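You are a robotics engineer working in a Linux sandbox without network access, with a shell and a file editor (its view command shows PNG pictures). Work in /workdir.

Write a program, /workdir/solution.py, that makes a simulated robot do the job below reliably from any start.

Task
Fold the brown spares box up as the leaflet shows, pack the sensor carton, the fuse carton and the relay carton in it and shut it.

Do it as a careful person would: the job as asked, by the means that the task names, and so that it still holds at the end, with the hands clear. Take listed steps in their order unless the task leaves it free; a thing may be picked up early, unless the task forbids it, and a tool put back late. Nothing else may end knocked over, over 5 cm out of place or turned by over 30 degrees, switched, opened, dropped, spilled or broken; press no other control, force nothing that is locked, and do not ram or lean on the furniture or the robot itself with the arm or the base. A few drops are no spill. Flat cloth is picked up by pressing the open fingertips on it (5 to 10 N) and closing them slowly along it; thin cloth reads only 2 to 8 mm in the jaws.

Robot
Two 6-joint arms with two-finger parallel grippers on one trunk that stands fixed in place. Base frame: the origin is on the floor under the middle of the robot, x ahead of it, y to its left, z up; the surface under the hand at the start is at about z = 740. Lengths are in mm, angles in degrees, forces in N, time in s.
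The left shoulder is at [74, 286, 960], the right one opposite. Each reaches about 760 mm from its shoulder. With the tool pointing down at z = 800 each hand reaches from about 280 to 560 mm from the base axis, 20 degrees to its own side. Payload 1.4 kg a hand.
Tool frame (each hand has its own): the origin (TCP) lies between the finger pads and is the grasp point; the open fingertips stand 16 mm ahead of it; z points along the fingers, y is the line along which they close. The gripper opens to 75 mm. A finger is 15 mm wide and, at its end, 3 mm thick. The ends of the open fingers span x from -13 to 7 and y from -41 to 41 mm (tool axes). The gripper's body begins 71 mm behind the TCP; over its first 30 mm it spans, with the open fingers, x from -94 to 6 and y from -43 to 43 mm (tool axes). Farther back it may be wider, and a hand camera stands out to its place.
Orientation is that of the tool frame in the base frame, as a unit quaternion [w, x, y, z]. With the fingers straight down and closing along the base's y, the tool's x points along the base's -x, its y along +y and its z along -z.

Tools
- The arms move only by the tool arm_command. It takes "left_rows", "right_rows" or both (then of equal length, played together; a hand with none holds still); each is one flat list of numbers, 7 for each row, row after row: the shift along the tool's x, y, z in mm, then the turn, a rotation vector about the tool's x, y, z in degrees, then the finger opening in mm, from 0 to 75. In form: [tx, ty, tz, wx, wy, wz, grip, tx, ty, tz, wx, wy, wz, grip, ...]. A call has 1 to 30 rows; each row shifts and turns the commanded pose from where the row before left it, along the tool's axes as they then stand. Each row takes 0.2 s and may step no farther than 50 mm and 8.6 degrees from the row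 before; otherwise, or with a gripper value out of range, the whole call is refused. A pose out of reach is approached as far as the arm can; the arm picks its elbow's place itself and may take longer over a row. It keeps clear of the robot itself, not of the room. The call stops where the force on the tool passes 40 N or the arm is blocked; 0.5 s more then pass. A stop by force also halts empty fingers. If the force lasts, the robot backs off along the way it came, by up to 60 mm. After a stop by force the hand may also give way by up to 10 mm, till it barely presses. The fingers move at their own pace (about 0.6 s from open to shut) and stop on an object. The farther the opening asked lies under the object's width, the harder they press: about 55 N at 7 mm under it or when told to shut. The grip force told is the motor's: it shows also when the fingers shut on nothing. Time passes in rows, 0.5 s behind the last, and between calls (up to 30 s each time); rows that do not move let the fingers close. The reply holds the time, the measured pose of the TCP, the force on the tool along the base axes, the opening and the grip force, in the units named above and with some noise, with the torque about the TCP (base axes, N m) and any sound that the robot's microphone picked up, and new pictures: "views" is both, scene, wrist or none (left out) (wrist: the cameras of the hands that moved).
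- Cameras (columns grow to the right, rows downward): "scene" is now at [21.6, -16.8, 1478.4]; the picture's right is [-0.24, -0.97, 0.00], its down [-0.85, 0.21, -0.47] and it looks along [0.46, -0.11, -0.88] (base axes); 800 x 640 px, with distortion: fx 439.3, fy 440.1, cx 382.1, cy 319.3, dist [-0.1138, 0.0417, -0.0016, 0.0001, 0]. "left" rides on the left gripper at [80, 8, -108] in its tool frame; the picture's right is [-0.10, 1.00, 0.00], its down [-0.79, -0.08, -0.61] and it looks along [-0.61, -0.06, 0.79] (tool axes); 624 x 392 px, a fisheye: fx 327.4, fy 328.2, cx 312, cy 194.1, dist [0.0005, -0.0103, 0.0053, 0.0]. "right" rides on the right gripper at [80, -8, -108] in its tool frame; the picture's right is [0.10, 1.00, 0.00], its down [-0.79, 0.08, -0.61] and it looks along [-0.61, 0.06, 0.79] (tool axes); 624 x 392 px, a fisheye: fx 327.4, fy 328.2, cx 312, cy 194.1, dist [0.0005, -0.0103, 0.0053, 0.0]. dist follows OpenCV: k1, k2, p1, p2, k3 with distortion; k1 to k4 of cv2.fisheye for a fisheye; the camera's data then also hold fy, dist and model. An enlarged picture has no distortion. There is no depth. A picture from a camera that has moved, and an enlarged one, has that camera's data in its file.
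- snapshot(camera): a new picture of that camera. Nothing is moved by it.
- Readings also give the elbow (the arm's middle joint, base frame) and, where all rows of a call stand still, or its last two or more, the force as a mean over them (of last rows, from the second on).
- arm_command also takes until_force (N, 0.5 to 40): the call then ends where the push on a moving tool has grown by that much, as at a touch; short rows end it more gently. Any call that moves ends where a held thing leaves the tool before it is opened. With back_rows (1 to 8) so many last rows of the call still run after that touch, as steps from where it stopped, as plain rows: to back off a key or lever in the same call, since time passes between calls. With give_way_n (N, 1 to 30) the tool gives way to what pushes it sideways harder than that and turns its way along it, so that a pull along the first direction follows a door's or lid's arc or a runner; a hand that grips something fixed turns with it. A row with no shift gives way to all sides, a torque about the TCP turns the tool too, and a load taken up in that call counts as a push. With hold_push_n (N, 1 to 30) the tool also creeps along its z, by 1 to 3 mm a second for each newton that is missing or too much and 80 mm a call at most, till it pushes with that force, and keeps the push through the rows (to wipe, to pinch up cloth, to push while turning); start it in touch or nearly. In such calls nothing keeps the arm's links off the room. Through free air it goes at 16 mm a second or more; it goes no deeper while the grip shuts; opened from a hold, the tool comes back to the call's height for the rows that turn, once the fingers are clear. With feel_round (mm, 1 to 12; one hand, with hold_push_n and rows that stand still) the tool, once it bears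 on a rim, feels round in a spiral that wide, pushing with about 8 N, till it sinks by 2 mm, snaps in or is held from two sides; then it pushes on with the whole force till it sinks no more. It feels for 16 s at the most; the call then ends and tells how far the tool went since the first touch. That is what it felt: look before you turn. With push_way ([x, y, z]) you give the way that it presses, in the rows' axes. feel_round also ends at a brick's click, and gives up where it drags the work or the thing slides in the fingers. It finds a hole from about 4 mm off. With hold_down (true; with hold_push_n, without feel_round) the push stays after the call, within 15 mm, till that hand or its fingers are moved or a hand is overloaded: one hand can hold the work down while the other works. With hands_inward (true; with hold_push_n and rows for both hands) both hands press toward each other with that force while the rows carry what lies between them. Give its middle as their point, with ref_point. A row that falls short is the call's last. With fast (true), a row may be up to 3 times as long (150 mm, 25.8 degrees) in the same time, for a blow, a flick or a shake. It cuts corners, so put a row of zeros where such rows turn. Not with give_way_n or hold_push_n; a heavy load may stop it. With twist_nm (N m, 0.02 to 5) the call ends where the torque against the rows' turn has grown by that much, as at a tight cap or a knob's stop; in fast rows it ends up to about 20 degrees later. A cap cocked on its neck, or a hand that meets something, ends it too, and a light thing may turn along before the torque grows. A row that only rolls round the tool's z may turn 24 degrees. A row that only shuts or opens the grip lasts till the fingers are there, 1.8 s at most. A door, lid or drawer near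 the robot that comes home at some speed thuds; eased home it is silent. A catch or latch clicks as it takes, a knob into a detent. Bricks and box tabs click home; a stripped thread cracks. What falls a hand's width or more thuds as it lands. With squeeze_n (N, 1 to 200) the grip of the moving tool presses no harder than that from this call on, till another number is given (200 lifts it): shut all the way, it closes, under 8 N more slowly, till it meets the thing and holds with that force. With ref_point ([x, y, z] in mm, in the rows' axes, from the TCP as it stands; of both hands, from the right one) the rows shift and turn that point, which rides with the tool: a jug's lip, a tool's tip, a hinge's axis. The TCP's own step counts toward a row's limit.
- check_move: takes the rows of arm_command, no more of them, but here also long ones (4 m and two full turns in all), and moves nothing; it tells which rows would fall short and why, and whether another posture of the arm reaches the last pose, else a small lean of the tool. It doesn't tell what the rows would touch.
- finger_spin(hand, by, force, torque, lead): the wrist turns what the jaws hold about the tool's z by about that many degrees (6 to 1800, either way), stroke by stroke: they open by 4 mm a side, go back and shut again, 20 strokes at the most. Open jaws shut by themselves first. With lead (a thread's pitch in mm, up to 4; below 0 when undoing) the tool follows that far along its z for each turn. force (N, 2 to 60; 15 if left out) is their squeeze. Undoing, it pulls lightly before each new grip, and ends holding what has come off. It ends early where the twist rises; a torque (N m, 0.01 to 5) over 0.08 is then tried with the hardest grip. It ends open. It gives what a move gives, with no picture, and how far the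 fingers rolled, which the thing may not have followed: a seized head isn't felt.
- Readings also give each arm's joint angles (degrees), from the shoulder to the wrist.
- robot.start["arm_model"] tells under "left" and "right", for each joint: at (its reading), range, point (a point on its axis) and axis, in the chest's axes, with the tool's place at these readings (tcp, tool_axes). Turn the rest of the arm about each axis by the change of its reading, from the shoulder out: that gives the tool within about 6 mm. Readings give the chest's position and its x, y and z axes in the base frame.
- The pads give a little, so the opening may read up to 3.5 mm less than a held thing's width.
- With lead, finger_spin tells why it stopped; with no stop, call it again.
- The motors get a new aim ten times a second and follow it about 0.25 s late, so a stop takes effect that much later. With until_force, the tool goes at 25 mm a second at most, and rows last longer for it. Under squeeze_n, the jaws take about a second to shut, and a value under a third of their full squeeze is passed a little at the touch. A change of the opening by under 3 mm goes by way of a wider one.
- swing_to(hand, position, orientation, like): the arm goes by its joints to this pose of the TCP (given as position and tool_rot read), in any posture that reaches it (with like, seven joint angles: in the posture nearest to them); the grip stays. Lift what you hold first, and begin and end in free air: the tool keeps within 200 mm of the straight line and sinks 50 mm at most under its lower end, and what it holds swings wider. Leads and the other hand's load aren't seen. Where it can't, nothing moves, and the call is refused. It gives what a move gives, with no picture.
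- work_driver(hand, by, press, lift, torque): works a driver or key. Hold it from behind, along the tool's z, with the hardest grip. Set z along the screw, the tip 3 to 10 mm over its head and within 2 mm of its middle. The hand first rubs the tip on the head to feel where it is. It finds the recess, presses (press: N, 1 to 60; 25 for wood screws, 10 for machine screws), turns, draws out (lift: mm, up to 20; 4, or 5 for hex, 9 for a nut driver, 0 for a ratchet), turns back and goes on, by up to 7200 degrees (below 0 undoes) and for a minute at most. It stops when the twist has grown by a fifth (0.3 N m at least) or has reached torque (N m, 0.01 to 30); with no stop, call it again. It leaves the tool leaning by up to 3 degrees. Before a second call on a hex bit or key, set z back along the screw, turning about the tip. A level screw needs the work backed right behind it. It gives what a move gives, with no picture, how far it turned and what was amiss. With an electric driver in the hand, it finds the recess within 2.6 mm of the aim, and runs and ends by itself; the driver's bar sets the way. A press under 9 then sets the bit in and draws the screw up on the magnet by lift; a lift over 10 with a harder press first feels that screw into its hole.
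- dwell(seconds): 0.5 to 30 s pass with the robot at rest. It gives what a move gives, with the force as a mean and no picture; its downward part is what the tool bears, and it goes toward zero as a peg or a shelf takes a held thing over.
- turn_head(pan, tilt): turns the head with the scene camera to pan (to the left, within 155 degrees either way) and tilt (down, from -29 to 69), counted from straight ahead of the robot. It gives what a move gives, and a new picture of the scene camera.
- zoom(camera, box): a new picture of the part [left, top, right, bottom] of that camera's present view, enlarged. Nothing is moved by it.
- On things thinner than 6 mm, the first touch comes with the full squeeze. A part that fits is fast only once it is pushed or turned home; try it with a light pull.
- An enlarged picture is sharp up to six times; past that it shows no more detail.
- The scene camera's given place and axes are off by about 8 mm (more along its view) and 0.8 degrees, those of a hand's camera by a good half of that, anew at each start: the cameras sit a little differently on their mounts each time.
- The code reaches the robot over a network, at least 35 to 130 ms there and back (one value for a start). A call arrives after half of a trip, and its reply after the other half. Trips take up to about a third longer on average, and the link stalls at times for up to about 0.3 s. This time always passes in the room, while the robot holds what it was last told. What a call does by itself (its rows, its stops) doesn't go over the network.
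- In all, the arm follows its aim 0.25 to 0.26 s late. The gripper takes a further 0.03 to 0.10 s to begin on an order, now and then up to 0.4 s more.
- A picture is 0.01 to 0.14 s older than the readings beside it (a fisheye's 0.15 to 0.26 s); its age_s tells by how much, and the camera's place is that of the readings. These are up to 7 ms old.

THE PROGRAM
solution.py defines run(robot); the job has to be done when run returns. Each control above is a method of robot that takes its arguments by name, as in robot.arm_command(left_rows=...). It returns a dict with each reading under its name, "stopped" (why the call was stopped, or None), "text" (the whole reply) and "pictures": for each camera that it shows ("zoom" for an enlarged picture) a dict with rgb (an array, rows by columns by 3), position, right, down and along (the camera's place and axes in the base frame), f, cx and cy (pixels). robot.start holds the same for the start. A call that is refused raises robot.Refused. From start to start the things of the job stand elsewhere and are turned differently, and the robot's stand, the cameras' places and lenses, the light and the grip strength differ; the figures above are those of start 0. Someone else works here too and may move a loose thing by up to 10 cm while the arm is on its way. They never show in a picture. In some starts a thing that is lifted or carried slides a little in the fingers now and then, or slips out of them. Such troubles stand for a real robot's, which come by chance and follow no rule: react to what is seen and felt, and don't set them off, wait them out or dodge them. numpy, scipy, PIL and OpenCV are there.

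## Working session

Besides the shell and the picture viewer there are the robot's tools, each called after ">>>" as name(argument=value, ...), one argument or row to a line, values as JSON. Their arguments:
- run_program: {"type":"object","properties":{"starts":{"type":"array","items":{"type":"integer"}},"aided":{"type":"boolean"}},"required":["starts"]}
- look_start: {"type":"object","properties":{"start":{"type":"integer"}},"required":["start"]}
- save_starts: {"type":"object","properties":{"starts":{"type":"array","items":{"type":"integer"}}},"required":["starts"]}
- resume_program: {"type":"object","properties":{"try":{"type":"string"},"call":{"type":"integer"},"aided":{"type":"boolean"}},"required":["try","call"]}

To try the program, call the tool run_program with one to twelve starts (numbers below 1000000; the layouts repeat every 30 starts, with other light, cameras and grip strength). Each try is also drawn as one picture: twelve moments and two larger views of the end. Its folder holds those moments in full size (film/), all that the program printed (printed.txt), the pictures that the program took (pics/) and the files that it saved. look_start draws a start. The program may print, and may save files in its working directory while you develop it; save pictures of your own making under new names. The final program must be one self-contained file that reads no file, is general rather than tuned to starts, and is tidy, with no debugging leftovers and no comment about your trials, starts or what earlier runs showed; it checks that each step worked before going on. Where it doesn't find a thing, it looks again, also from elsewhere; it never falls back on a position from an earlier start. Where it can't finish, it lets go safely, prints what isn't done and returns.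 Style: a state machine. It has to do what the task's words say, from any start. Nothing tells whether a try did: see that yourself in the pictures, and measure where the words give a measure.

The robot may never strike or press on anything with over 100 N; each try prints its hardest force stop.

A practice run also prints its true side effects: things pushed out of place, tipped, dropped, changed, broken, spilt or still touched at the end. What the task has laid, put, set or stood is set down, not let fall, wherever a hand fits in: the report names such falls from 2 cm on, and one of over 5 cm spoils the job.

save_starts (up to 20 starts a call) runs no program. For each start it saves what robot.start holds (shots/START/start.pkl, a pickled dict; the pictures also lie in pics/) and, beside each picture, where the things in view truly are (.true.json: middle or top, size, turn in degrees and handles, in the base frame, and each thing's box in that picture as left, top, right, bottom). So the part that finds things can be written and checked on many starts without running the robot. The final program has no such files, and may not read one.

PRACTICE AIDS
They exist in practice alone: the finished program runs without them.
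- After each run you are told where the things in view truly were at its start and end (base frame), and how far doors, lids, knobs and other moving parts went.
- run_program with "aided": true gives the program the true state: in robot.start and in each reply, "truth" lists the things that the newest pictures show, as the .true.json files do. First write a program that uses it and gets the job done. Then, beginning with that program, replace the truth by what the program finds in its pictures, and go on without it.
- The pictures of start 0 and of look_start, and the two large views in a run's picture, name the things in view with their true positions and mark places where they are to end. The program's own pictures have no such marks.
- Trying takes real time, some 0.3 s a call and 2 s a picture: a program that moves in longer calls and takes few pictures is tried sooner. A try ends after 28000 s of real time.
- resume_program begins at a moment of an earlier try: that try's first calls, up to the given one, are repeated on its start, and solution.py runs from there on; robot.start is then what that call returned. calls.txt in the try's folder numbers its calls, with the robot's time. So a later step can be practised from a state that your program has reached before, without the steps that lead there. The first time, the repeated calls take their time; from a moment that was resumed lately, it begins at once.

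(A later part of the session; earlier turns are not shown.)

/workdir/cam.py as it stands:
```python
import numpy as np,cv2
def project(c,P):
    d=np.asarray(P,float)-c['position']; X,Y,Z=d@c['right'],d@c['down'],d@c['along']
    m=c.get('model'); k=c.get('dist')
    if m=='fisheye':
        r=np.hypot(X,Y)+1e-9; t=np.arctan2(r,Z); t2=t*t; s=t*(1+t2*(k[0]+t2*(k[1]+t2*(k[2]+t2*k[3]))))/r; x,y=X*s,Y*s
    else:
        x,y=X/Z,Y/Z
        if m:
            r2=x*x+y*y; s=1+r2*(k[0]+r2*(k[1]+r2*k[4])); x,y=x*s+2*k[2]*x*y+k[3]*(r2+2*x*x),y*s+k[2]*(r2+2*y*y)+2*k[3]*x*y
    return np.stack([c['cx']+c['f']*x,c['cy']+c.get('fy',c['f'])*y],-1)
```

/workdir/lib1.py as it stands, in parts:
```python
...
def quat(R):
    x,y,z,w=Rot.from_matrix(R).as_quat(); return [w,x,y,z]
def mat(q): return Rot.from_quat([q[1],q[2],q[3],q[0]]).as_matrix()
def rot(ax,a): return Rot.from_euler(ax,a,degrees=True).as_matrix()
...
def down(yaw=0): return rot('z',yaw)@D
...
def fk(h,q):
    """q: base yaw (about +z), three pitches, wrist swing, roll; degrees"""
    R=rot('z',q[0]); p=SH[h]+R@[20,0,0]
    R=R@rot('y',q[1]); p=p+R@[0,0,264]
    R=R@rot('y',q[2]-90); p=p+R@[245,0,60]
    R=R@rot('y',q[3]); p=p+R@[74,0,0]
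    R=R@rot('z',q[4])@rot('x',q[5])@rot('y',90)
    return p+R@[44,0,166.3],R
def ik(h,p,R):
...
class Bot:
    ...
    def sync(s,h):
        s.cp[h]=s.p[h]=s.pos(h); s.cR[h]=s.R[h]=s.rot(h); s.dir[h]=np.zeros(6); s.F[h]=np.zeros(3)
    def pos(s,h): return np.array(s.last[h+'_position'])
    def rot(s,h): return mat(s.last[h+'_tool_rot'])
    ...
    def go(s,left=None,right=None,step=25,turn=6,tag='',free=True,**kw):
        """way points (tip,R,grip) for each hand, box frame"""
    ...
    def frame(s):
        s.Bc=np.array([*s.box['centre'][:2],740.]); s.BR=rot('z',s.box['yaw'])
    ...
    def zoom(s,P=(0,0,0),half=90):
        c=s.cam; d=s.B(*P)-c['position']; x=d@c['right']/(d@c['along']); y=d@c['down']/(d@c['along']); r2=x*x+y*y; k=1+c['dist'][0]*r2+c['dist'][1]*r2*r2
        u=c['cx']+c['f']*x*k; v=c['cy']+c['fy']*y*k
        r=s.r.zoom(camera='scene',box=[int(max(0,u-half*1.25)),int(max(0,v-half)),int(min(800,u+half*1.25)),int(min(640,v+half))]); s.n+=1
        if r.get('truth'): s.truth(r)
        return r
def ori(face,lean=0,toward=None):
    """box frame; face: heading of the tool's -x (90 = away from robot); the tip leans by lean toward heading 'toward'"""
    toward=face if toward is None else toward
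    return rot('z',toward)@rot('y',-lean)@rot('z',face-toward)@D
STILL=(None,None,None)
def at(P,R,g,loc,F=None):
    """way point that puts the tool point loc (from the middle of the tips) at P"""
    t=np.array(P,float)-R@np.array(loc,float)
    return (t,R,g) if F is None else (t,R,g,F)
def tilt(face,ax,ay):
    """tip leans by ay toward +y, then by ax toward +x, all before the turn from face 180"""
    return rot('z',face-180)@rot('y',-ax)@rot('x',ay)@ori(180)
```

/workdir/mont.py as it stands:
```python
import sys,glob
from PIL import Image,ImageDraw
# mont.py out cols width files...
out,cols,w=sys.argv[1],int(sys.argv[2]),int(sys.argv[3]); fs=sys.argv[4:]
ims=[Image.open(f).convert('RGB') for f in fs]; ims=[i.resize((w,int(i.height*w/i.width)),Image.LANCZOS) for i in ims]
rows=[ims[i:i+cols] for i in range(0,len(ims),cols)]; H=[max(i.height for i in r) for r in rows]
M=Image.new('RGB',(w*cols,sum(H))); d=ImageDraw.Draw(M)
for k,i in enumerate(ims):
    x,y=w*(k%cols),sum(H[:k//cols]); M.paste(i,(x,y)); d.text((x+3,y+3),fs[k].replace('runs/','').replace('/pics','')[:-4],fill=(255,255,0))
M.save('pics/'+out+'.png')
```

View /workdir/pics/a.png

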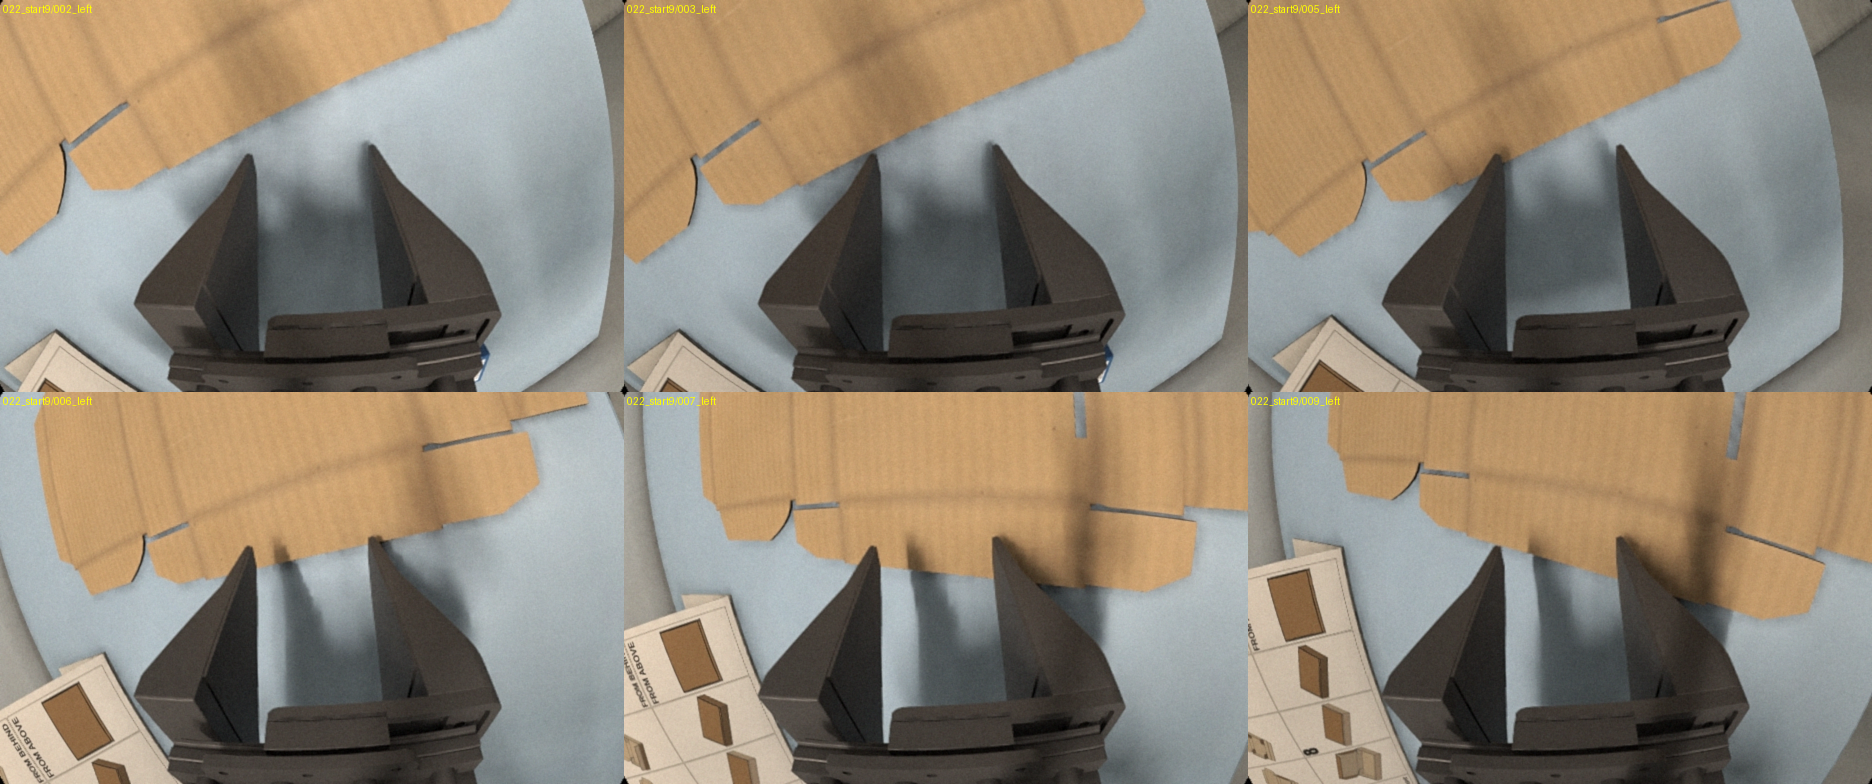

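```bash
cd /workdir && ls runs/00[3-7]*/pics/*zoom.png; cat e1.py | head -30
```

```text
runs/003_start4/pics/004_zoom.png
runs/003_start4/pics/005_zoom.png
runs/004_start4/pics/004_zoom.png
runs/004_start4/pics/005_zoom.png
runs/004_start4/pics/006_zoom.png
runs/004_start4/pics/007_zoom.png
runs/004_start4/pics/008_zoom.png
runs/004_start4/pics/009_zoom.png
runs/004_start4/pics/011_zoom.png
runs/006_start24/pics/059_zoom.png
runs/006_start24/pics/062_zoom.png
runs/006_start24/pics/066_zoom.png
runs/006_start24/pics/069_zoom.png
runs/006_start9/pics/059_zoom.png
runs/006_start9/pics/062_zoom.png
runs/006_start9/pics/066_zoom.png
runs/006_start9/pics/069_zoom.png
runs/007_start9/pics/004_zoom.png
runs/007_start9/pics/006_zoom.png
runs/007_start9/pics/009_zoom.png
runs/007_start9/pics/013_zoom.png
runs/007_start9/pics/016_zoom.png
runs/007_start9/pics/019_zoom.png
runs/007_start9/pics/021_zoom.png
runs/007_start9/pics/023_zoom.png
runs/007_start9/pics/026_zoom.png
def run(robot):
    b=Bot(robot); b.cam=robot.start['pictures']['scene']
    t0=time.time()
    b.go(left=([280,300,980],down(0),0),right=([350,-100,950],down(0),75),tag='a')
    b.go(right=(None,None,None),tag='still')
    b.go(right=(None,None,None),tag='still')
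    b.go(right=([350,-90,950],None,None),tag='+10y')
    b.go(right=([350,-100,950],None,None),tag='-10y')
    b.go(right=([360,-100,950],None,None),tag='+10x')
    b.go(right=([350,-100,950],None,None),tag='-10x')
    b.go(right=([350,-100,940],None,None),tag='-10z')
    b.go(right=([350,-100,950],None,None),tag='+10z')
    print(time.time()-t0)
    P=np.array([450,-20,1150.])
    v=P-b.cam['position']; v/=np.linalg.norm(v)
    z=np.cross([0,0,1],v); z/=np.linalg.norm(z)
    up=np.cross(v,z); z=z*np.cos(.6)+up*np.sin(.6)
    R=np.stack([-v,np.cross(z,-v),z],1)
    r=robot.swing_to(hand='right',position=list(P),orientation=quat(R)); b.last=r; b.sync('right')
    out=[]
    for a,g in [(0,75),(0,0),(90,0),(-90,75)]:
        b.go(right=(P,R@rot('z',a),g),tag='f')
        b.go(right=[(None,None,None)]*3,tag='f',views='wrist')
        z_=b.zoom(P-50*z,70); out.append((b.last,z_))
    pickle.dump(out,open('f.pkl','wb'))
    print(time.time()-t0)
```

```bash
cd /workdir && python3 mont.py a 2 900 runs/006_start24/pics/*zoom.png
```

```text
(no output)
```

View /workdir/pics/a.png

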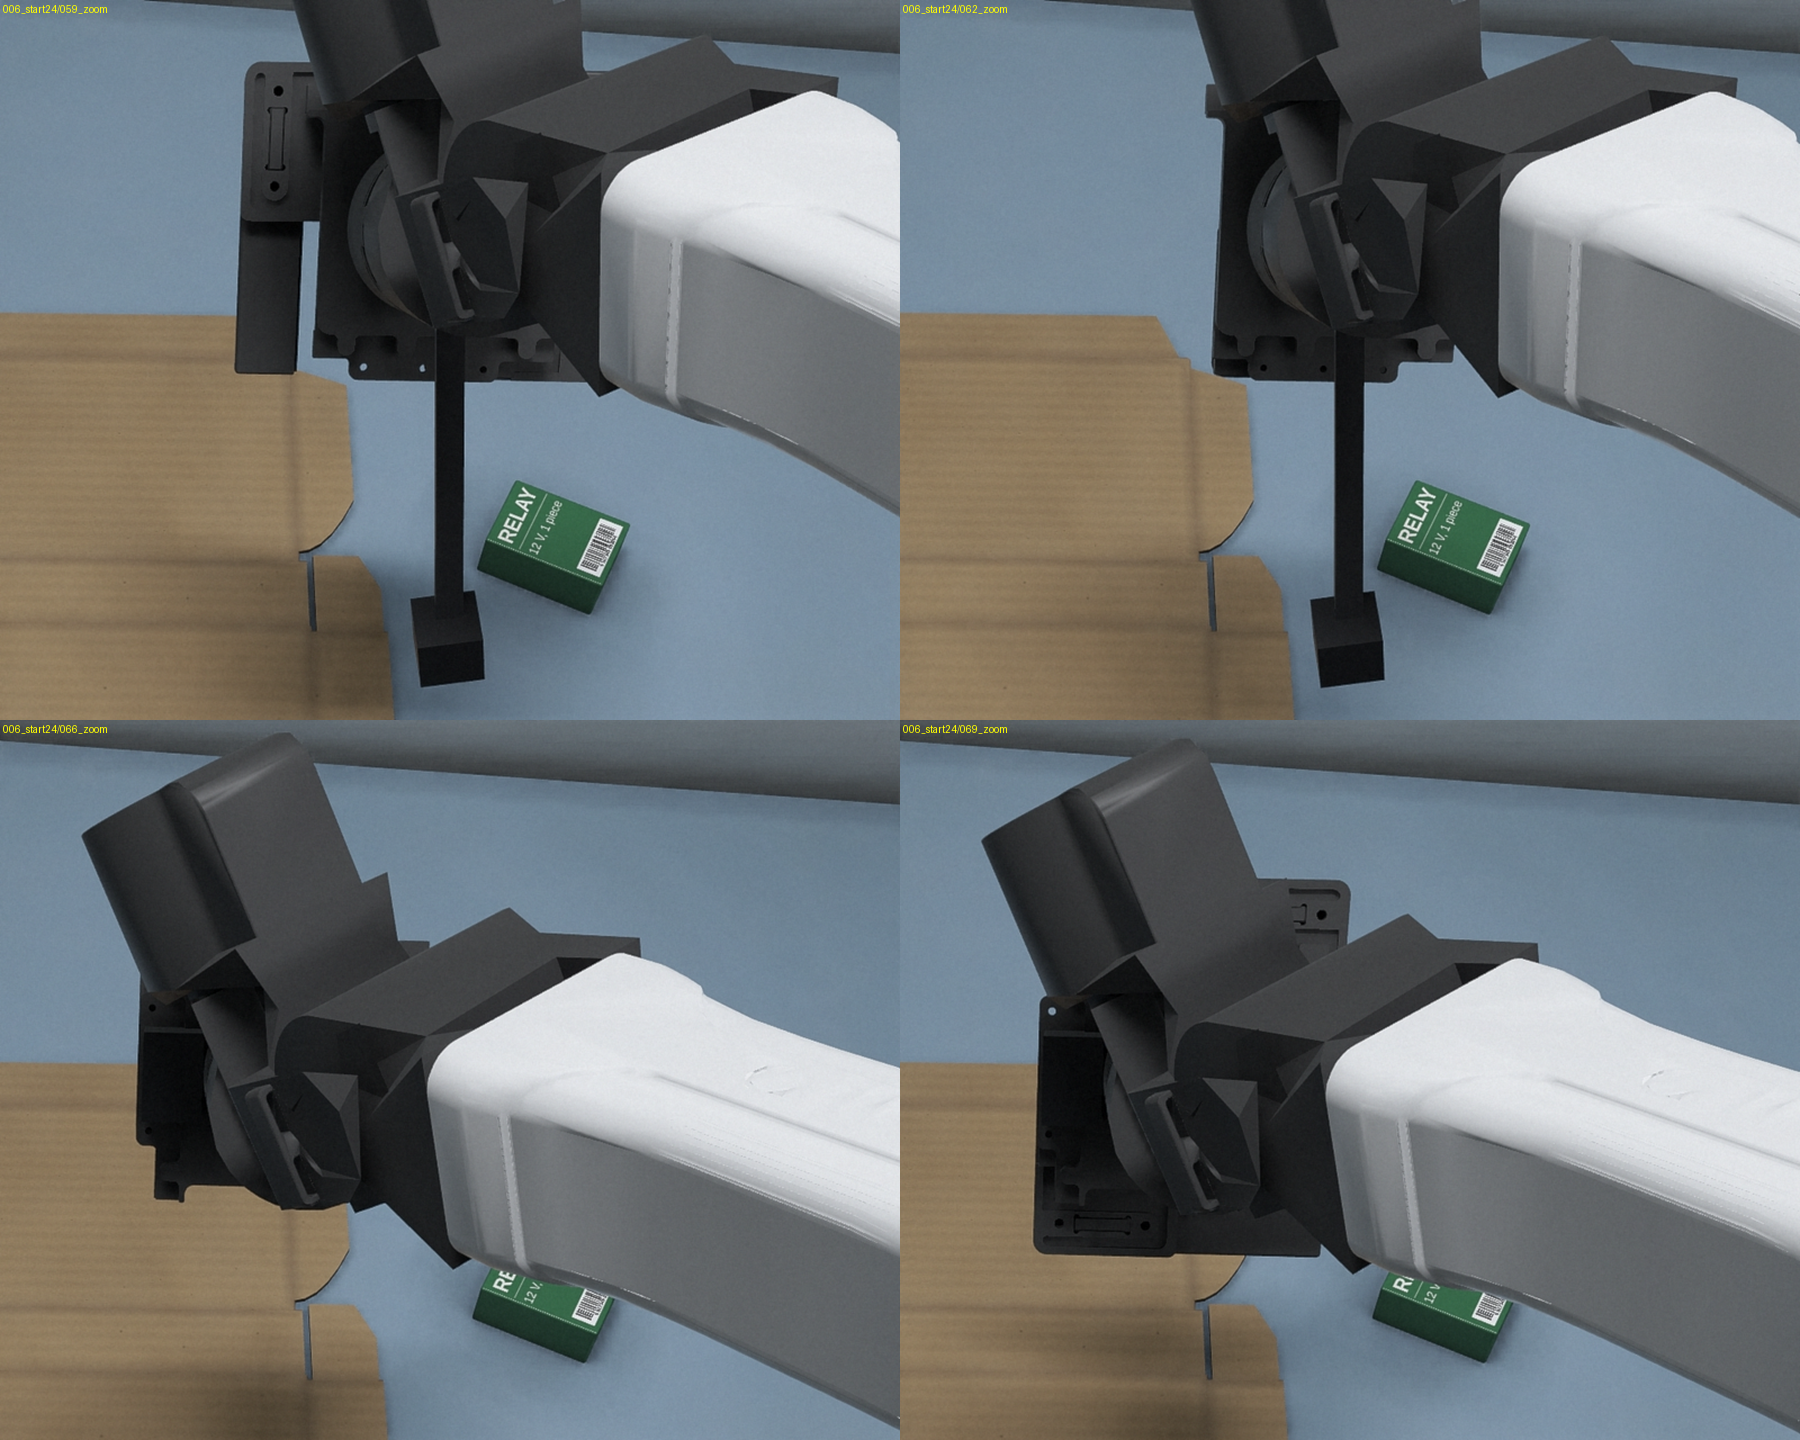

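```bash
cd /workdir && cat > e1.py <<'E'
def run(robot):
    b=Bot(robot); b.Bc=np.zeros(3); b.BR=np.eye(3)
    b.go(left=([300,350,1000],down(0),0),tag=None)
    P=np.array([440,10,1130.]); v=P-b.cam['position']; v/=np.linalg.norm(v)
    z=np.cross([0,0,1],v); z/=np.linalg.norm(z); up=np.cross(v,z); up*=np.sign(up[2]); z=z*np.cos(.5)+up*np.sin(.5)
    R=np.stack([v,np.cross(z,v),z],1); print(ik('right',P,R))
    b.last=robot.swing_to(hand='right',position=list(P),orientation=quat(R)); b.sync('right')
    out=[]
    for a,g in [(0,75),(0,0),(90,0),(-90,0)]:
        b.go(right=[(P,R@rot('z',a),g),STILL,STILL],tag='f')
        r=b.last; out.append((r,b.zoom(P-90*z,110),b.zoom(P-10*z,30)))
    pickle.dump(out,open('f.pkl','wb'))
E
cat lib1.py e1.py > solution.py
```

```text
(no output)
```

>>> run_program(
  starts=[24],
  aided=true,
)

```text
start 24: the program crashed; ended at 3 s after 2 calls; force stops 0; side effects: none; picture: runs/023_start24/film.png
truly, at the start (base frame, mm): brown spares box middle [450.0, 46.0, 741.0], turned -85.0 degrees; sensor carton middle [472.0, 306.0, 752.0], turned -164.0 degrees; brown spares box inside top [452.0, 46.0, 743.0], turned -85.0 degrees; fuse carton middle [414.0, -258.0, 750.0], turned -25.0 degrees; relay carton middle [582.0, -165.0, 753.0], turned -21.0 degrees; brown spares box left front ear middle [348.0, 158.0, 741.0], turned to 0.0 degrees (shut 90.0, open 0.0); brown spares box inner wall middle [316.0, 35.0, 741.0], turned to 0.0 degrees (shut 90.0, open 0.0); brown spares box wall top middle [337.0, 36.0, 741.0], turned to -0.0 degrees (shut 90.0, open 0.0); brown spares box front wall middle [360.0, 38.0, 741.0], turned to -0.0 degrees (shut 90.0, open 0.0); brown spares box left side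 middle [440.0, 167.0, 741.0], turned to 0.0 degrees (shut 90.0, open 0.0); brown spares box right front ear middle [369.0, -82.0, 741.0], turned to 0.0 degrees (shut 90.0, open 0.0); brown spares box left back ear middle [529.0, 174.0, 741.0], turned to 0.0 degrees (shut 90.0, open 0.0); brown spares box back wall middle [541.0, 54.0, 741.0], turned to -0.0 degrees (shut 90.0, open 0.0); brown spares box right side middle [461.0, -74.0, 741.0], turned to 0.0 degrees (shut 90.0, open 0.0); brown spares box right back ear middle [550.0, -66.0, 741.0], turned to 0.0 degrees (shut 90.0, open 0.0); brown spares box left lid wing middle [619.0, 173.0, 741.0], turned to 0.0 degrees (shut 90.0, open 0.0)
truly, at the end (base frame, mm): brown spares box middle [450.0, 46.0, 741.0], turned -85.0 degrees; sensor carton middle [472.0, 306.0, 752.0], turned -164.0 degrees; brown spares box inside top [452.0, 46.0, 743.0], turned -85.0 degrees; fuse carton middle [414.0, -258.0, 750.0], turned -25.0 degrees; relay carton middle [582.0, -165.0, 753.0], turned -21.0 degrees; brown spares box right front ear middle [369.0, -82.0, 741.0], turned to 0.0 degrees (shut 90.0, open 0.0); brown spares box right side middle [461.0, -74.0, 741.0], turned to 0.0 degrees (shut 90.0, open 0.0); brown spares box inner wall middle [316.0, 35.0, 741.0], turned to 0.0 degrees (shut 90.0, open 0.0); brown spares box wall top middle [337.0, 36.0, 741.0], turned to -0.0 degrees (shut 90.0, open 0.0); brown spares box front wall middle [360.0, 38.0, 741.0], turned to -0.0 degrees (shut 90.0, open 0.0); brown spares box left front ear middle [348.0, 158.0, 741.0], turned to 0.0 degrees (shut 90.0, open 0.0); brown spares box left side middle [440.0, 167.0, 741.0], turned to 0.0 degrees (shut 90.0, open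 0.0); brown spares box right back ear middle [550.0, -66.0, 741.0], turned to 0.0 degrees (shut 90.0, open 0.0); brown spares box left back ear middle [529.0, 174.0, 741.0], turned to 0.0 degrees (shut 90.0, open 0.0); brown spares box back wall middle [541.0, 54.0, 741.0], turned to -0.0 degrees (shut 90.0, open 0.0); brown spares box right lid wing middle [638.0, -49.0, 741.0], turned to 0.0 degrees (shut 90.0, open 0.0)
truly, parts that move: brown spares box left front ear turns from 90 (shut) to 0 (open) degrees: 0 at the start, 0 to 0 on the way, 0 at the end; brown spares box inner wall turns from 90 (shut) to 0 (open) degrees: 0 at the start, 0 to 0 on the way, 0 at the end; brown spares box wall top turns from 90 (shut) to 0 (open) degrees: -0 at the start, -0 to -0 on the way, -0 at the end; brown spares box front wall turns from 90 (shut) to 0 (open) degrees: -0 at the start, -0 to -0 on the way, -0 at the end; brown spares box left side turns from 90 (shut) to 0 (open) degrees: 0 at the start, 0 to 0 on the way, 0 at the end; brown spares box right front ear turns from 90 (shut) to 0 (open) degrees: 0 at the start, 0 to 0 on the way, 0 at the end; brown spares box left back ear turns from 90 (shut) to 0 (open) degrees: 0 at the start, 0 to 0 on the way, 0 at the end; brown spares box back wall turns from 90 (shut) to 0 (open) degrees: -0 at the start, -0 to -0 on the way, -0 at the end
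       box [450, 46, 741] -85 tilt 0
[ 29.   11.7 130.1 -79.6  38.3 -27.9]
Traceback (most recent call last):
  File "solution.py", line 137, in run
    b.last=robot.swing_to(hand='right',position=list(P),orientation=quat(R)); b.sync('right')
           ~~~~~~~~~~~~~~^^^^^^^^^^^^^^^^^^^^^^^^^^^^^^^^^^^^^^^^^^^^^^^^^^^
Refused: it found no way there; nothing moved
```

```bash
cd /workdir && cat > e1.py <<'E'
def run(robot):
    b=Bot(robot); b.Bc=np.zeros(3); b.BR=np.eye(3)
    b.go(left=([300,350,1000],down(0),0),tag=None)
    P=np.array([440,10,1100.]); v=P-b.cam['position']; v/=np.linalg.norm(v)
    z=np.cross([0,0,1],v); z/=np.linalg.norm(z)
    R=np.stack([-v,np.cross(z,-v),z],1)
    for a in range(0,360,90): print(a,ik('right',P,R@rot('z',a)))
    A=sorted([a for a in range(0,360,90) if abs(ik('right',P,R@rot('z',a))[5])<118],key=lambda a:ik('right',P,R@rot('z',a))[5])
    q0=ik('right',b.pos('right'),b.rot('right')); q1=ik('right',P,R@rot('z',A[0]))
    b.go(right=[(*fk('right',q0+(q1-q0)*k/8),75) for k in range(1,9)],tag='sw')
    out=[]
    for a,g in [(a,g) for a in A for g in (75,0)]:
        b.go(right=[(P,R@rot('z',a),g),STILL,STILL,STILL],tag='f')
        r=b.last; out.append((r,b.zoom(P-100*z,115),b.zoom(P-10*z,40)))
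    pickle.dump(out,open('f.pkl','wb'))
E
cat lib1.py e1.py > solution.py
```

```text
(no output)
```

>>> run_program(
  starts=[24],
  aided=true,
)

```text
start 24: the program ran to its end; ended at 20 s after 14 calls; force stops 0; side effects: none; picture: runs/024_start24/film.png
truly, at the start (base frame, mm): brown spares box middle [450.0, 46.0, 741.0], turned -85.0 degrees; sensor carton middle [472.0, 306.0, 752.0], turned -164.0 degrees; brown spares box inside top [452.0, 46.0, 743.0], turned -85.0 degrees; fuse carton middle [414.0, -258.0, 750.0], turned -25.0 degrees; relay carton middle [582.0, -165.0, 753.0], turned -21.0 degrees; brown spares box left front ear middle [348.0, 158.0, 741.0], turned to 0.0 degrees (shut 90.0, open 0.0); brown spares box inner wall middle [316.0, 35.0, 741.0], turned to 0.0 degrees (shut 90.0, open 0.0); brown spares box wall top middle [337.0, 36.0, 741.0], turned to -0.0 degrees (shut 90.0, open 0.0); brown spares box front wall middle [360.0, 38.0, 741.0], turned to -0.0 degrees (shut 90.0, open 0.0); brown spares box left side middle [440.0, 167.0, 741.0], turned to 0.0 degrees (shut 90.0, open 0.0); brown spares box right front ear middle [369.0, -82.0, 741.0], turned to 0.0 degrees (shut 90.0, open 0.0); brown spares box left back ear middle [529.0, 174.0, 741.0], turned to 0.0 degrees (shut 90.0, open 0.0); brown spares box back wall middle [541.0, 54.0, 741.0], turned to -0.0 degrees (shut 90.0, open 0.0); brown spares box right side middle [461.0, -74.0, 741.0], turned to 0.0 degrees (shut 90.0, open 0.0); brown spares box right back ear middle [550.0, -66.0, 741.0], turned to 0.0 degrees (shut 90.0, open 0.0); brown spares box left lid wing middle [619.0, 173.0, 741.0], turned to 0.0 degrees (shut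 90.0, open 0.0)
truly, at the end (base frame, mm): brown spares box middle [450.0, 46.0, 741.0], turned -85.0 degrees; sensor carton middle [472.0, 306.0, 752.0], turned -164.0 degrees; brown spares box inside top [452.0, 46.0, 743.0], turned -85.0 degrees; fuse carton middle [414.0, -258.0, 750.0], turned -25.0 degrees; relay carton middle [582.0, -165.0, 753.0], turned -21.0 degrees; brown spares box left front ear middle [348.0, 158.0, 741.0], turned to 0.0 degrees (shut 90.0, open 0.0); brown spares box left side middle [440.0, 167.0, 741.0], turned to 0.0 degrees (shut 90.0, open 0.0); brown spares box right side middle [461.0, -74.0, 741.0], turned to 0.0 degrees (shut 90.0, open 0.0); brown spares box front wall middle [360.0, 38.0, 741.0], turned to -0.0 degrees (shut 90.0, open 0.0); brown spares box right front ear middle [369.0, -82.0, 741.0], turned to 0.0 degrees (shut 90.0, open 0.0); brown spares box wall top middle [337.0, 36.0, 741.0], turned to -0.0 degrees (shut 90.0, open 0.0); brown spares box back wall middle [541.0, 54.0, 741.0], turned to -0.0 degrees (shut 90.0, open 0.0); brown spares box right back ear middle [550.0, -66.0, 741.0], turned to 0.0 degrees (shut 90.0, open 0.0); brown spares box inner wall middle [316.0, 35.0, 741.0], turned to 0.0 degrees (shut 90.0, open 0.0); brown spares box left back ear middle [529.0, 174.0, 741.0], turned to 0.0 degrees (shut 90.0, open 0.0); brown spares box lid middle [626.0, 62.0, 741.0], turned to 0.0 degrees (shut 90.0, open 0.0)
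truly, parts that move: brown spares box left front ear turns from 90 (shut) to 0 (open) degrees: 0 at the start, 0 to 0 on the way, 0 at the end; brown spares box inner wall turns from 90 (shut) to 0 (open) degrees: 0 at the start, 0 to 0 on the way, 0 at the end; brown spares box wall top turns from 90 (shut) to 0 (open) degrees: -0 at the start, -0 to -0 on the way, -0 at the end; brown spares box front wall turns from 90 (shut) to 0 (open) degrees: -0 at the start, -0 to -0 on the way, -0 at the end; brown spares box left side turns from 90 (shut) to 0 (open) degrees: 0 at the start, 0 to 0 on the way, 0 at the end; brown spares box right front ear turns from 90 (shut) to 0 (open) degrees: 0 at the start, 0 to 0 on the way, 0 at the end; brown spares box left back ear turns from 90 (shut) to 0 (open) degrees: 0 at the start, 0 to 0 on the way, 0 at the end; brown spares box back wall turns from 90 (shut) to 0 (open) degrees: -0 at the start, -0 to -0 on the way, -0 at the end
       box [450, 46, 741] -85 tilt 0
0 [ 19.2  27.8 105.2 -43.   71.  132.6]
90 [  22.3   17.3  121.4  -48.7   68.  -137.4]
180 [ 22.4  10.3 114.4 -34.7  67.8 -47.4]
270 [ 19.3  22.1  98.3 -30.4  70.9  42.6]
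2 sw     t9.4 r tip [ 441.1    8.9 1099.5] err [ 1.1 -1.1 -0.5] F [-0.5  0.8  2.5] g 74.9
3 f      t10.9 r tip [ 439.6    9.3 1100.3] err [-0.4 -0.7  0.3] F [-0.6  0.   1.5] g 74.9
6 f      t13.1 r tip [ 440.5    9.6 1101.4] err [ 0.5 -0.4  1.4] F [0.7 1.2 1.6] g 0.0
9 f      t17.6 r tip [ 439.1    8.8 1101.1] err [-0.9 -1.2  1.1] F [-6.1 -1.4 -1.3] g 74.9
12 f      t19.8 r tip [ 439.3    8.7 1103.5] err [-0.7 -1.3  3.5] F [-4.5 -1.5 -0.9] g 0.0
```

```bash
cd /workdir && cat > t.py <<'E'
import pickle,glob,cv2,numpy as np
from lib1 import mat
from cam import project
out=pickle.load(open(sorted(glob.glob('runs/*/f.pkl'))[-1],'rb')); rows=[]
for r,z1,z2 in out:
    R=mat(r['right_tool_rot']); t=np.array(r['right_position'])+16*R[:,2]; ims=[]
    for z,S,(a0,a1),hw,st in ((z1,2,(-230,20),100,20),(z2,5,(-50,20),40,10)):
        c=z['pictures']['zoom']; ax=0 if abs(R[:,0]@c['along'])<.5 else 1
        U,V=np.meshgrid(np.arange(a0,a1,1/S),np.arange(-hw,hw,1/S))
        uv=project(c,t+U[...,None]*R[:,2]+V[...,None]*R[:,ax]).astype('f4')
        im=cv2.remap(c['rgb'],uv[...,0],uv[...,1],cv2.INTER_CUBIC)[...,::-1]; im=(255*(im/255)**.6).astype('u1').copy()
        for u in range(a0//st*st,a1,st):
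            cv2.putText(im,str(u),((u-a0)*S-8,10),0,.35,(0,0,255))
            for v in range(-hw,hw,st): cv2.circle(im,((u-a0)*S,(v+hw)*S),1,(0,0,255),-1); cv2.putText(im,'xy'[ax]+str(v),(0,(v+hw)*S),0,.35,(0,0,255))
        ims.append(im)
    rows.append(np.hstack(ims))
cv2.imwrite('pics/a.png',np.vstack([np.hstack(rows[i:i+2]) for i in range(0,4,2)]))
E
python3 t.py
```

```text
(no output)
```

View /workdir/pics/a.png

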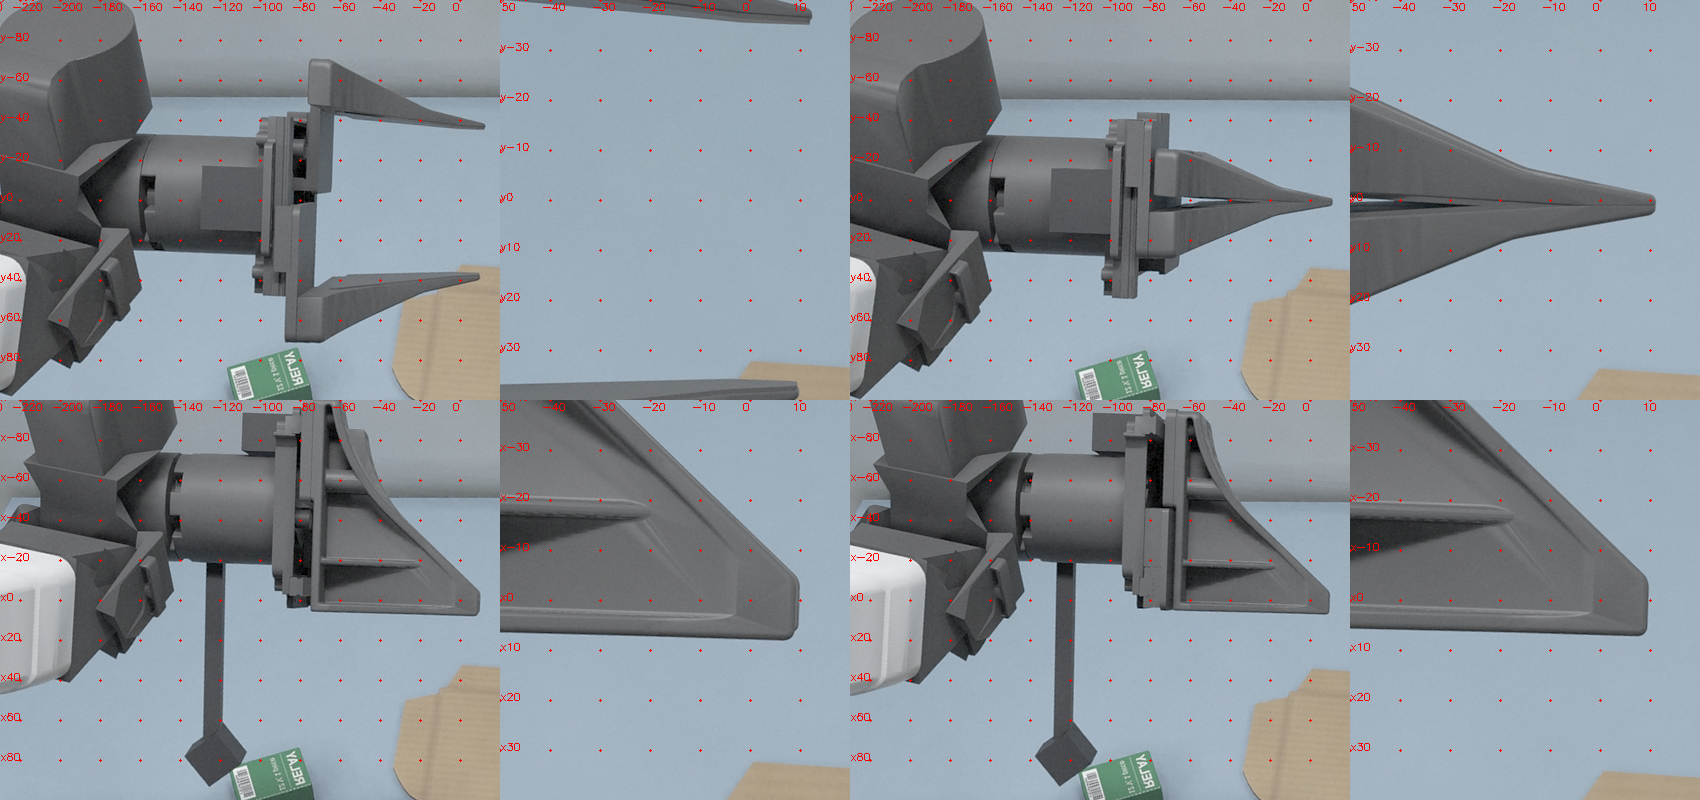

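```bash
cd /workdir
cat > e5.py <<'E'
def run(robot):
    b=Bot(robot); H=ori(150,20); g=50; A=(6,-g/2-1.5,0); X=-139.8; Y=30
    R=tilt(160,0,-5)
    b.go(left=at([X-8,Y,30],R,g,A),right=([122,30,30],H,0),tag=None)
    b.go(left=[at([X-6,Y,0],R,g,A),at([X-6,Y,0],R,g,A,[0,0,-6])],right=[([122,30,3],H,0),([122,30,3],H,0,[0,0,-10])],tag='dn',step=8,views='wrist')
    b.go(left=at([X-6,Y,0],R,g,A,[8,0,-6]),right=([112,30,3],H,0,[-10,0,-10]),tag='drag',step=5,views='wrist')
    b.frame(); F=[9,0,0]
    b.go(left=at([X,Y,0],R,g,A,[12,0,-2]),tag='load',step=5,views='wrist')
    b.go(left=[at([X,Y,0],R,g,A,[12,0,-1]),at([X,Y,0],R,g,A,[12,0,0]),at([X,Y,8],R,g,A,F)],tag='lift',step=2,views='wrist')
    b.go(left=[at([X+3,Y,45],R,g,A,F)],tag='lift',step=10,views='wrist')
    R=tilt(160,15,30); b.go(left=at([X+3,Y,45],R,g,A,F),tag='roll',views='wrist')
    R=tilt(180,15,30); b.go(left=at([X+3,Y,45],R,g,A,F),tag='yaw0',views='wrist')
    B=(6,g/2+1.5,-(g+3)*np.tan(np.radians(30))); PB=at([X+3,Y,45],R,g,A)[0]+R@B
    R=tilt(188,15,30); b.go(left=at(PB,R,g,B,F),tag='yaw+',views='wrist')
    R=tilt(188,25,38); b.go(left=at(PB,R,g,B,F),tag='lean',views='wrist')
    R=ori(90,50,0); b.go(left=at(PB,R,g,(6,g/2,B[2])),tag='spin',views='both')
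E
cat lib1.py e5.py > solution.py
```

```text
(no output)
```

>>> run_program(
  starts=[9],
  aided=true,
)

```text
start 9: the program ran to its end; ended at 20 s after 11 calls; force stops 0; side effects: spares box right side is still touched; picture: runs/025_start9/film.png
truly, at the start (base frame, mm): brown spares box middle [382.0, -9.0, 741.0], turned -100.0 degrees; sensor carton middle [440.0, 360.0, 752.0], turned -113.0 degrees; brown spares box inside top [383.0, -9.0, 743.0], turned -100.0 degrees; fuse carton middle [457.0, -315.0, 750.0], turned -175.0 degrees; relay carton middle [311.0, -227.0, 753.0], turned 16.0 degrees; brown spares box left front ear middle [312.0, 126.0, 741.0], turned to 0.0 degrees (shut 90.0, open 0.0); brown spares box front wall middle [292.0, 7.0, 741.0], turned to -0.0 degrees (shut 90.0, open 0.0); brown spares box left side middle [403.0, 110.0, 741.0], turned to 0.0 degrees (shut 90.0, open 0.0); brown spares box wall top middle [270.0, 11.0, 741.0], turned to -0.0 degrees (shut 90.0, open 0.0); brown spares box inner wall middle [249.0, 15.0, 741.0], turned to -0.0 degrees (shut 90.0, open 0.0); brown spares box left back ear middle [491.0, 94.0, 741.0], turned to 0.0 degrees (shut 90.0, open 0.0); brown spares box back wall middle [471.0, -24.0, 741.0], turned to -0.0 degrees (shut 90.0, open 0.0); brown spares box right front ear middle [271.0, -111.0, 741.0], turned to 0.0 degrees (shut 90.0, open 0.0); brown spares box right side middle [361.0, -127.0, 741.0], turned to 0.0 degrees (shut 90.0, open 0.0); brown spares box right back ear middle [449.0, -143.0, 741.0], turned to 0.0 degrees (shut 90.0, open 0.0); brown spares box left lid wing middle [577.0, 70.0, 741.0], turned to 0.0 degrees (shut 90.0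, open 0.0)
truly, at the end (base frame, mm): brown spares box middle [387.0, 9.0, 741.0], turned -100.0 degrees; sensor carton middle [440.0, 360.0, 752.0], turned -113.0 degrees; brown spares box inside top [388.0, 9.0, 743.0], turned -100.0 degrees; fuse carton middle [457.0, -315.0, 750.0], turned -175.0 degrees; relay carton middle [311.0, -227.0, 753.0], turned 16.0 degrees; brown spares box right side middle [365.0, -110.0, 741.0], turned to -0.0 degrees (shut 90.0, open 0.0); brown spares box left side middle [409.0, 128.0, 742.0], turned to 0.9 degrees (shut 90.0, open 0.0); brown spares box right back ear middle [453.0, -126.0, 742.0], turned to 0.2 degrees (shut 90.0, open 0.0); brown spares box left front ear middle [318.0, 144.0, 742.0], turned to -0.1 degrees (shut 90.0, open 0.0); brown spares box right front ear middle [275.0, -93.0, 742.0], turned to 0.1 degrees (shut 90.0, open 0.0); brown spares box left back ear middle [497.0, 111.0, 742.0], turned to 0.0 degrees (shut 90.0, open 0.0); brown spares box back wall middle [476.0, -7.0, 741.0], turned to 0.0 degrees (shut 90.0, open 0.0); brown spares box front wall middle [297.0, 25.0, 742.0], turned to 0.0 degrees (shut 90.0, open 0.0); brown spares box wall top middle [275.0, 29.0, 742.0], turned to 0.0 degrees (shut 90.0, open 0.0); brown spares box right lid wing middle [542.0, -133.0, 742.0], turned to 1.0 degrees (shut 90.0, open 0.0); brown spares box inner wall middle [254.0, 33.0, 742.0], turned to 0.0 degrees (shut 90.0, open 0.0)
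truly, parts that move: brown spares box left front ear turns from 90 (shut) to 0 (open) degrees: 0 at the start, -0.1 to 0 on the way, -0.1 at the end; brown spares box front wall turns from 90 (shut) to 0 (open) degrees: -0 at the start, -0 to -0 on the way, 0 at the end; brown spares box left side turns from 90 (shut) to 0 (open) degrees: 0 at the start, 0 to 0.9 on the way, 0.9 at the end; brown spares box wall top turns from 90 (shut) to 0 (open) degrees: -0 at the start, -0 to -0 on the way, 0 at the end; brown spares box inner wall turns from 90 (shut) to 0 (open) degrees: -0 at the start, -0 to -0 on the way, 0 at the end; brown spares box left back ear turns from 90 (shut) to 0 (open) degrees: 0 at the start, 0 to 0.1 on the way, 0 at the end; brown spares box back wall turns from 90 (shut) to 0 (open) degrees: -0 at the start, -0 to 2.4 on the way, 0 at the end; brown spares box right front ear turns from 90 (shut) to 0 (open) degrees: 0 at the start, 0 to 0.1 on the way, 0.1 at the end
       box [382, -9, 741] -100 tilt 0
2 dn     t5.2 l tip [-161.4    7.6    1.3] err [-0.9  0.4 -1. ] F [-0.9  3.1  8.2] g 49.9
2 dn     t5.2 r tip [124.1  25.7   1.7] err [ 2.1 -4.3 -1.3] F [-0.  -2.1 11.7] g 0.0
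3 drag   t6.2 l tip [-158.5    7.5    1.6] err [ 2.   0.2 -0.8] F [-5.9  0.4 10.3] g 49.7
3 drag   t6.2 r tip [105.7  25.    3. ] err [-6.3 -5.  -0. ] F [ 6.4 -1.8  6.2] g 0.0
       box [385, 2, 741] -100 tilt 0
4 load   t7.2 l tip [-147.5    6.8    2.4] err [ 7.  -0.4  0. ] F [-4.9 -1.4  5.2] g 49.8
       box [385, 2, 742] -100 tilt 0
5 lift   t9.1 l tip [-148.6    6.3    7.9] err [ 5.8 -0.9 -2.4] F [-4.4 -0.7 -4. ] g 49.9
       box [385, 2, 743] -100 tilt 1
6 lift   t10.5 l tip [-144.9    6.5   45.2] err [ 6.6 -0.8 -2.1] F [-4.5 -1.  -2.6] g 49.9
       BW=2 RS=9 box [385, 1, 759] -100 tilt 10
7 roll   t12.5 l tip [-125.6   -6.8   31.1] err [ 21.3 -16.1   0.4] F [0.5 1.1 1.8] g 50.1
       RLW=1 box [386, 7, 741] -100 tilt 0
8 yaw0   t14.0 l tip [-111.4   -4.8   34.8] err [ 27.8 -11.9   4.1] F [-0.8  3.7 -3.4] g 50.1
       RLW=1 box [386, 8, 741] -100 tilt 0
9 yaw+   t15.0 l tip [-116.    -2.5   35.1] err [28.5 -8.8  4.4] F [-0.5  4.2 -3.2] g 50.1
10 lean   t16.2 l tip [-120.3   -8.6   29.9] err [ 24.1 -16.4  -5.5] F [0.8 0.6 2.8] g 50.1
11 spin   t20.3 l tip [-96.4 -18.9  47.3] err [0.9 6.3 2.9] F [ 0.8 -5.5  1.2] g 50.1
       box [387, 9, 741] -100 tilt 0
```

```bash
cd /workdir && cat runs/025_start9/calls.txt | cut -c1-80; cat > e6.py <<'E'
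def run(robot):
    for i in range(10):
        robot.dwell(seconds=.5*(1+i)); r=robot.snapshot(camera='left')
        print(r.get('t'),[(t['centre'],t['tilt']) for t in r['truth'] if t['name']=='brown spares box'],r.get('left_force'))
        if i in (0,5): robot.zoom(camera='left',box=[200,110,300,190])
E
cat e6.py > solution.py
```

```text
1 3.3 s arm_command
2 5.2 s arm_command
3 6.2 s arm_command
4 7.2 s arm_command
5 9.1 s arm_command
6 10.5 s arm_command
7 12.5 s arm_command
8 14.0 s arm_command
9 15.0 s arm_command
10 16.2 s arm_command
11 20.3 s arm_command
```

>>> resume_program(
  try="025_start9",
  call=6,
  aided=true,
)

```text
start 9: the program ran to its end; ended at 45 s after 22 calls; force stops 0; side effects: spares box right side is still touched; spares box left side is still touched; picture: runs/026_start9/film.png
truly, at the start (base frame, mm): brown spares box middle [382.0, -9.0, 741.0], turned -100.0 degrees; sensor carton middle [440.0, 360.0, 752.0], turned -113.0 degrees; brown spares box inside top [383.0, -9.0, 743.0], turned -100.0 degrees; fuse carton middle [457.0, -315.0, 750.0], turned -175.0 degrees; relay carton middle [311.0, -227.0, 753.0], turned 16.0 degrees; brown spares box left front ear middle [312.0, 126.0, 741.0], turned to 0.0 degrees (shut 90.0, open 0.0); brown spares box front wall middle [292.0, 7.0, 741.0], turned to -0.0 degrees (shut 90.0, open 0.0); brown spares box left side middle [403.0, 110.0, 741.0], turned to 0.0 degrees (shut 90.0, open 0.0); brown spares box wall top middle [270.0, 11.0, 741.0], turned to -0.0 degrees (shut 90.0, open 0.0); brown spares box inner wall middle [249.0, 15.0, 741.0], turned to -0.0 degrees (shut 90.0, open 0.0); brown spares box left back ear middle [491.0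, 94.0, 741.0], turned to 0.0 degrees (shut 90.0, open 0.0); brown spares box back wall middle [471.0, -24.0, 741.0], turned to -0.0 degrees (shut 90.0, open 0.0); brown spares box right front ear middle [271.0, -111.0, 741.0], turned to 0.0 degrees (shut 90.0, open 0.0); brown spares box right side middle [361.0, -127.0, 741.0], turned to 0.0 degrees (shut 90.0, open 0.0); brown spares box right back ear middle [449.0, -143.0, 741.0], turned to 0.0 degrees (shut 90.0, open 0.0); brown spares box left lid wing middle [577.0, 70.0, 741.0], turned to 0.0 degrees (shut 90.0, open 0.0)
truly, at the end (base frame, mm): brown spares box middle [385.0, 1.0, 761.0], turned -100.0 degrees; sensor carton middle [440.0, 360.0, 752.0], turned -113.0 degrees; brown spares box inside top [387.0, 0.0, 762.0], turned -100.0 degrees; fuse carton middle [457.0, -315.0, 750.0], turned -175.0 degrees; relay carton middle [311.0, -227.0, 753.0], turned 16.0 degrees; brown spares box right side middle [364.0, -116.0, 742.0], turned to 9.9 degrees (shut 90.0, open 0.0); brown spares box left side middle [406.0, 117.0, 783.0], turned to 1.1 degrees (shut 90.0, open 0.0); brown spares box right back ear middle [452.0, -132.0, 742.0], turned to 0.2 degrees (shut 90.0, open 0.0); brown spares box left back ear middle [494.0, 101.0, 783.0], turned to 0.1 degrees (shut 90.0, open 0.0); brown spares box left front ear middle [316.0, 133.0, 783.0], turned to -0.0 degrees (shut 90.0, open 0.0); brown spares box right front ear middle [274.0, -100.0, 742.0], turned to 0.1 degrees (shut 90.0, open 0.0); brown spares box back wall middle [474.0, -16.0, 762.0], turned to 2.5 degrees (shut 90.0, open 0.0); brown spares box right lid wing middle [541.0, -140.0, 746.0], turned to 1.0 degrees (shut 90.0, open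 0.0); brown spares box front wall middle [296.0, 17.0, 761.0], turned to 0.0 degrees (shut 90.0, open 0.0); brown spares box left lid wing middle [580.0, 75.0, 786.0], turned to -0.0 degrees (shut 90.0, open 0.0); brown spares box wall top middle [274.0, 21.0, 761.0], turned to -0.0 degrees (shut 90.0, open 0.0)
truly, parts that move: brown spares box left front ear turns from 90 (shut) to 0 (open) degrees: 0 at the start, 0 to 0 on the way, -0 at the end; brown spares box front wall turns from 90 (shut) to 0 (open) degrees: -0 at the start, -0 to -0 on the way, 0 at the end; brown spares box left side turns from 90 (shut) to 0 (open) degrees: 0 at the start, 0 to 1.1 on the way, 1.1 at the end; brown spares box wall top turns from 90 (shut) to 0 (open) degrees: -0 at the start, -0 to -0 on the way, -0 at the end; brown spares box inner wall turns from 90 (shut) to 0 (open) degrees: -0 at the start, -0 to -0 on the way, -0 at the end; brown spares box left back ear turns from 90 (shut) to 0 (open) degrees: 0 at the start, 0 to 0.1 on the way, 0.1 at the end; brown spares box back wall turns from 90 (shut) to 0 (open) degrees: -0 at the start, -0 to 2.5 on the way, 2.5 at the end; brown spares box right front ear turns from 90 (shut) to 0 (open) degrees: 0 at the start, 0 to 0.1 on the way, 0.1 at the end
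None [([385.0, 1.0, 759.0], 10)] None
None [([385.0, 1.0, 759.0], 10)] None
None [([385.0, 1.0, 759.0], 10)] None
None [([385.0, 1.0, 759.0], 10)] None
None [([385.0, 1.0, 760.0], 10)] None
None [([385.0, 1.0, 760.0], 10)] None
None [([385.0, 1.0, 760.0], 10)] None
None [([385.0, 1.0, 760.0], 10)] None
None [([385.0, 1.0, 760.0], 11)] None
None [([385.0, 1.0, 761.0], 11)] None
```

```bash
cd /workdir && R=runs/026_start9/pics; ls $R | grep png | tr '\n' ' '; python3 mont.py a 3 624 $(ls $R/*left.png | tail -1) $R/*zoom.png
```

```text
008_left.png 011_left.png 012_zoom.png 014_left.png 017_left.png 019_left.png 022_left.png 024_left.png 025_zoom.png 028_left.png 030_left.png 033_left.png 036_left.png 
```

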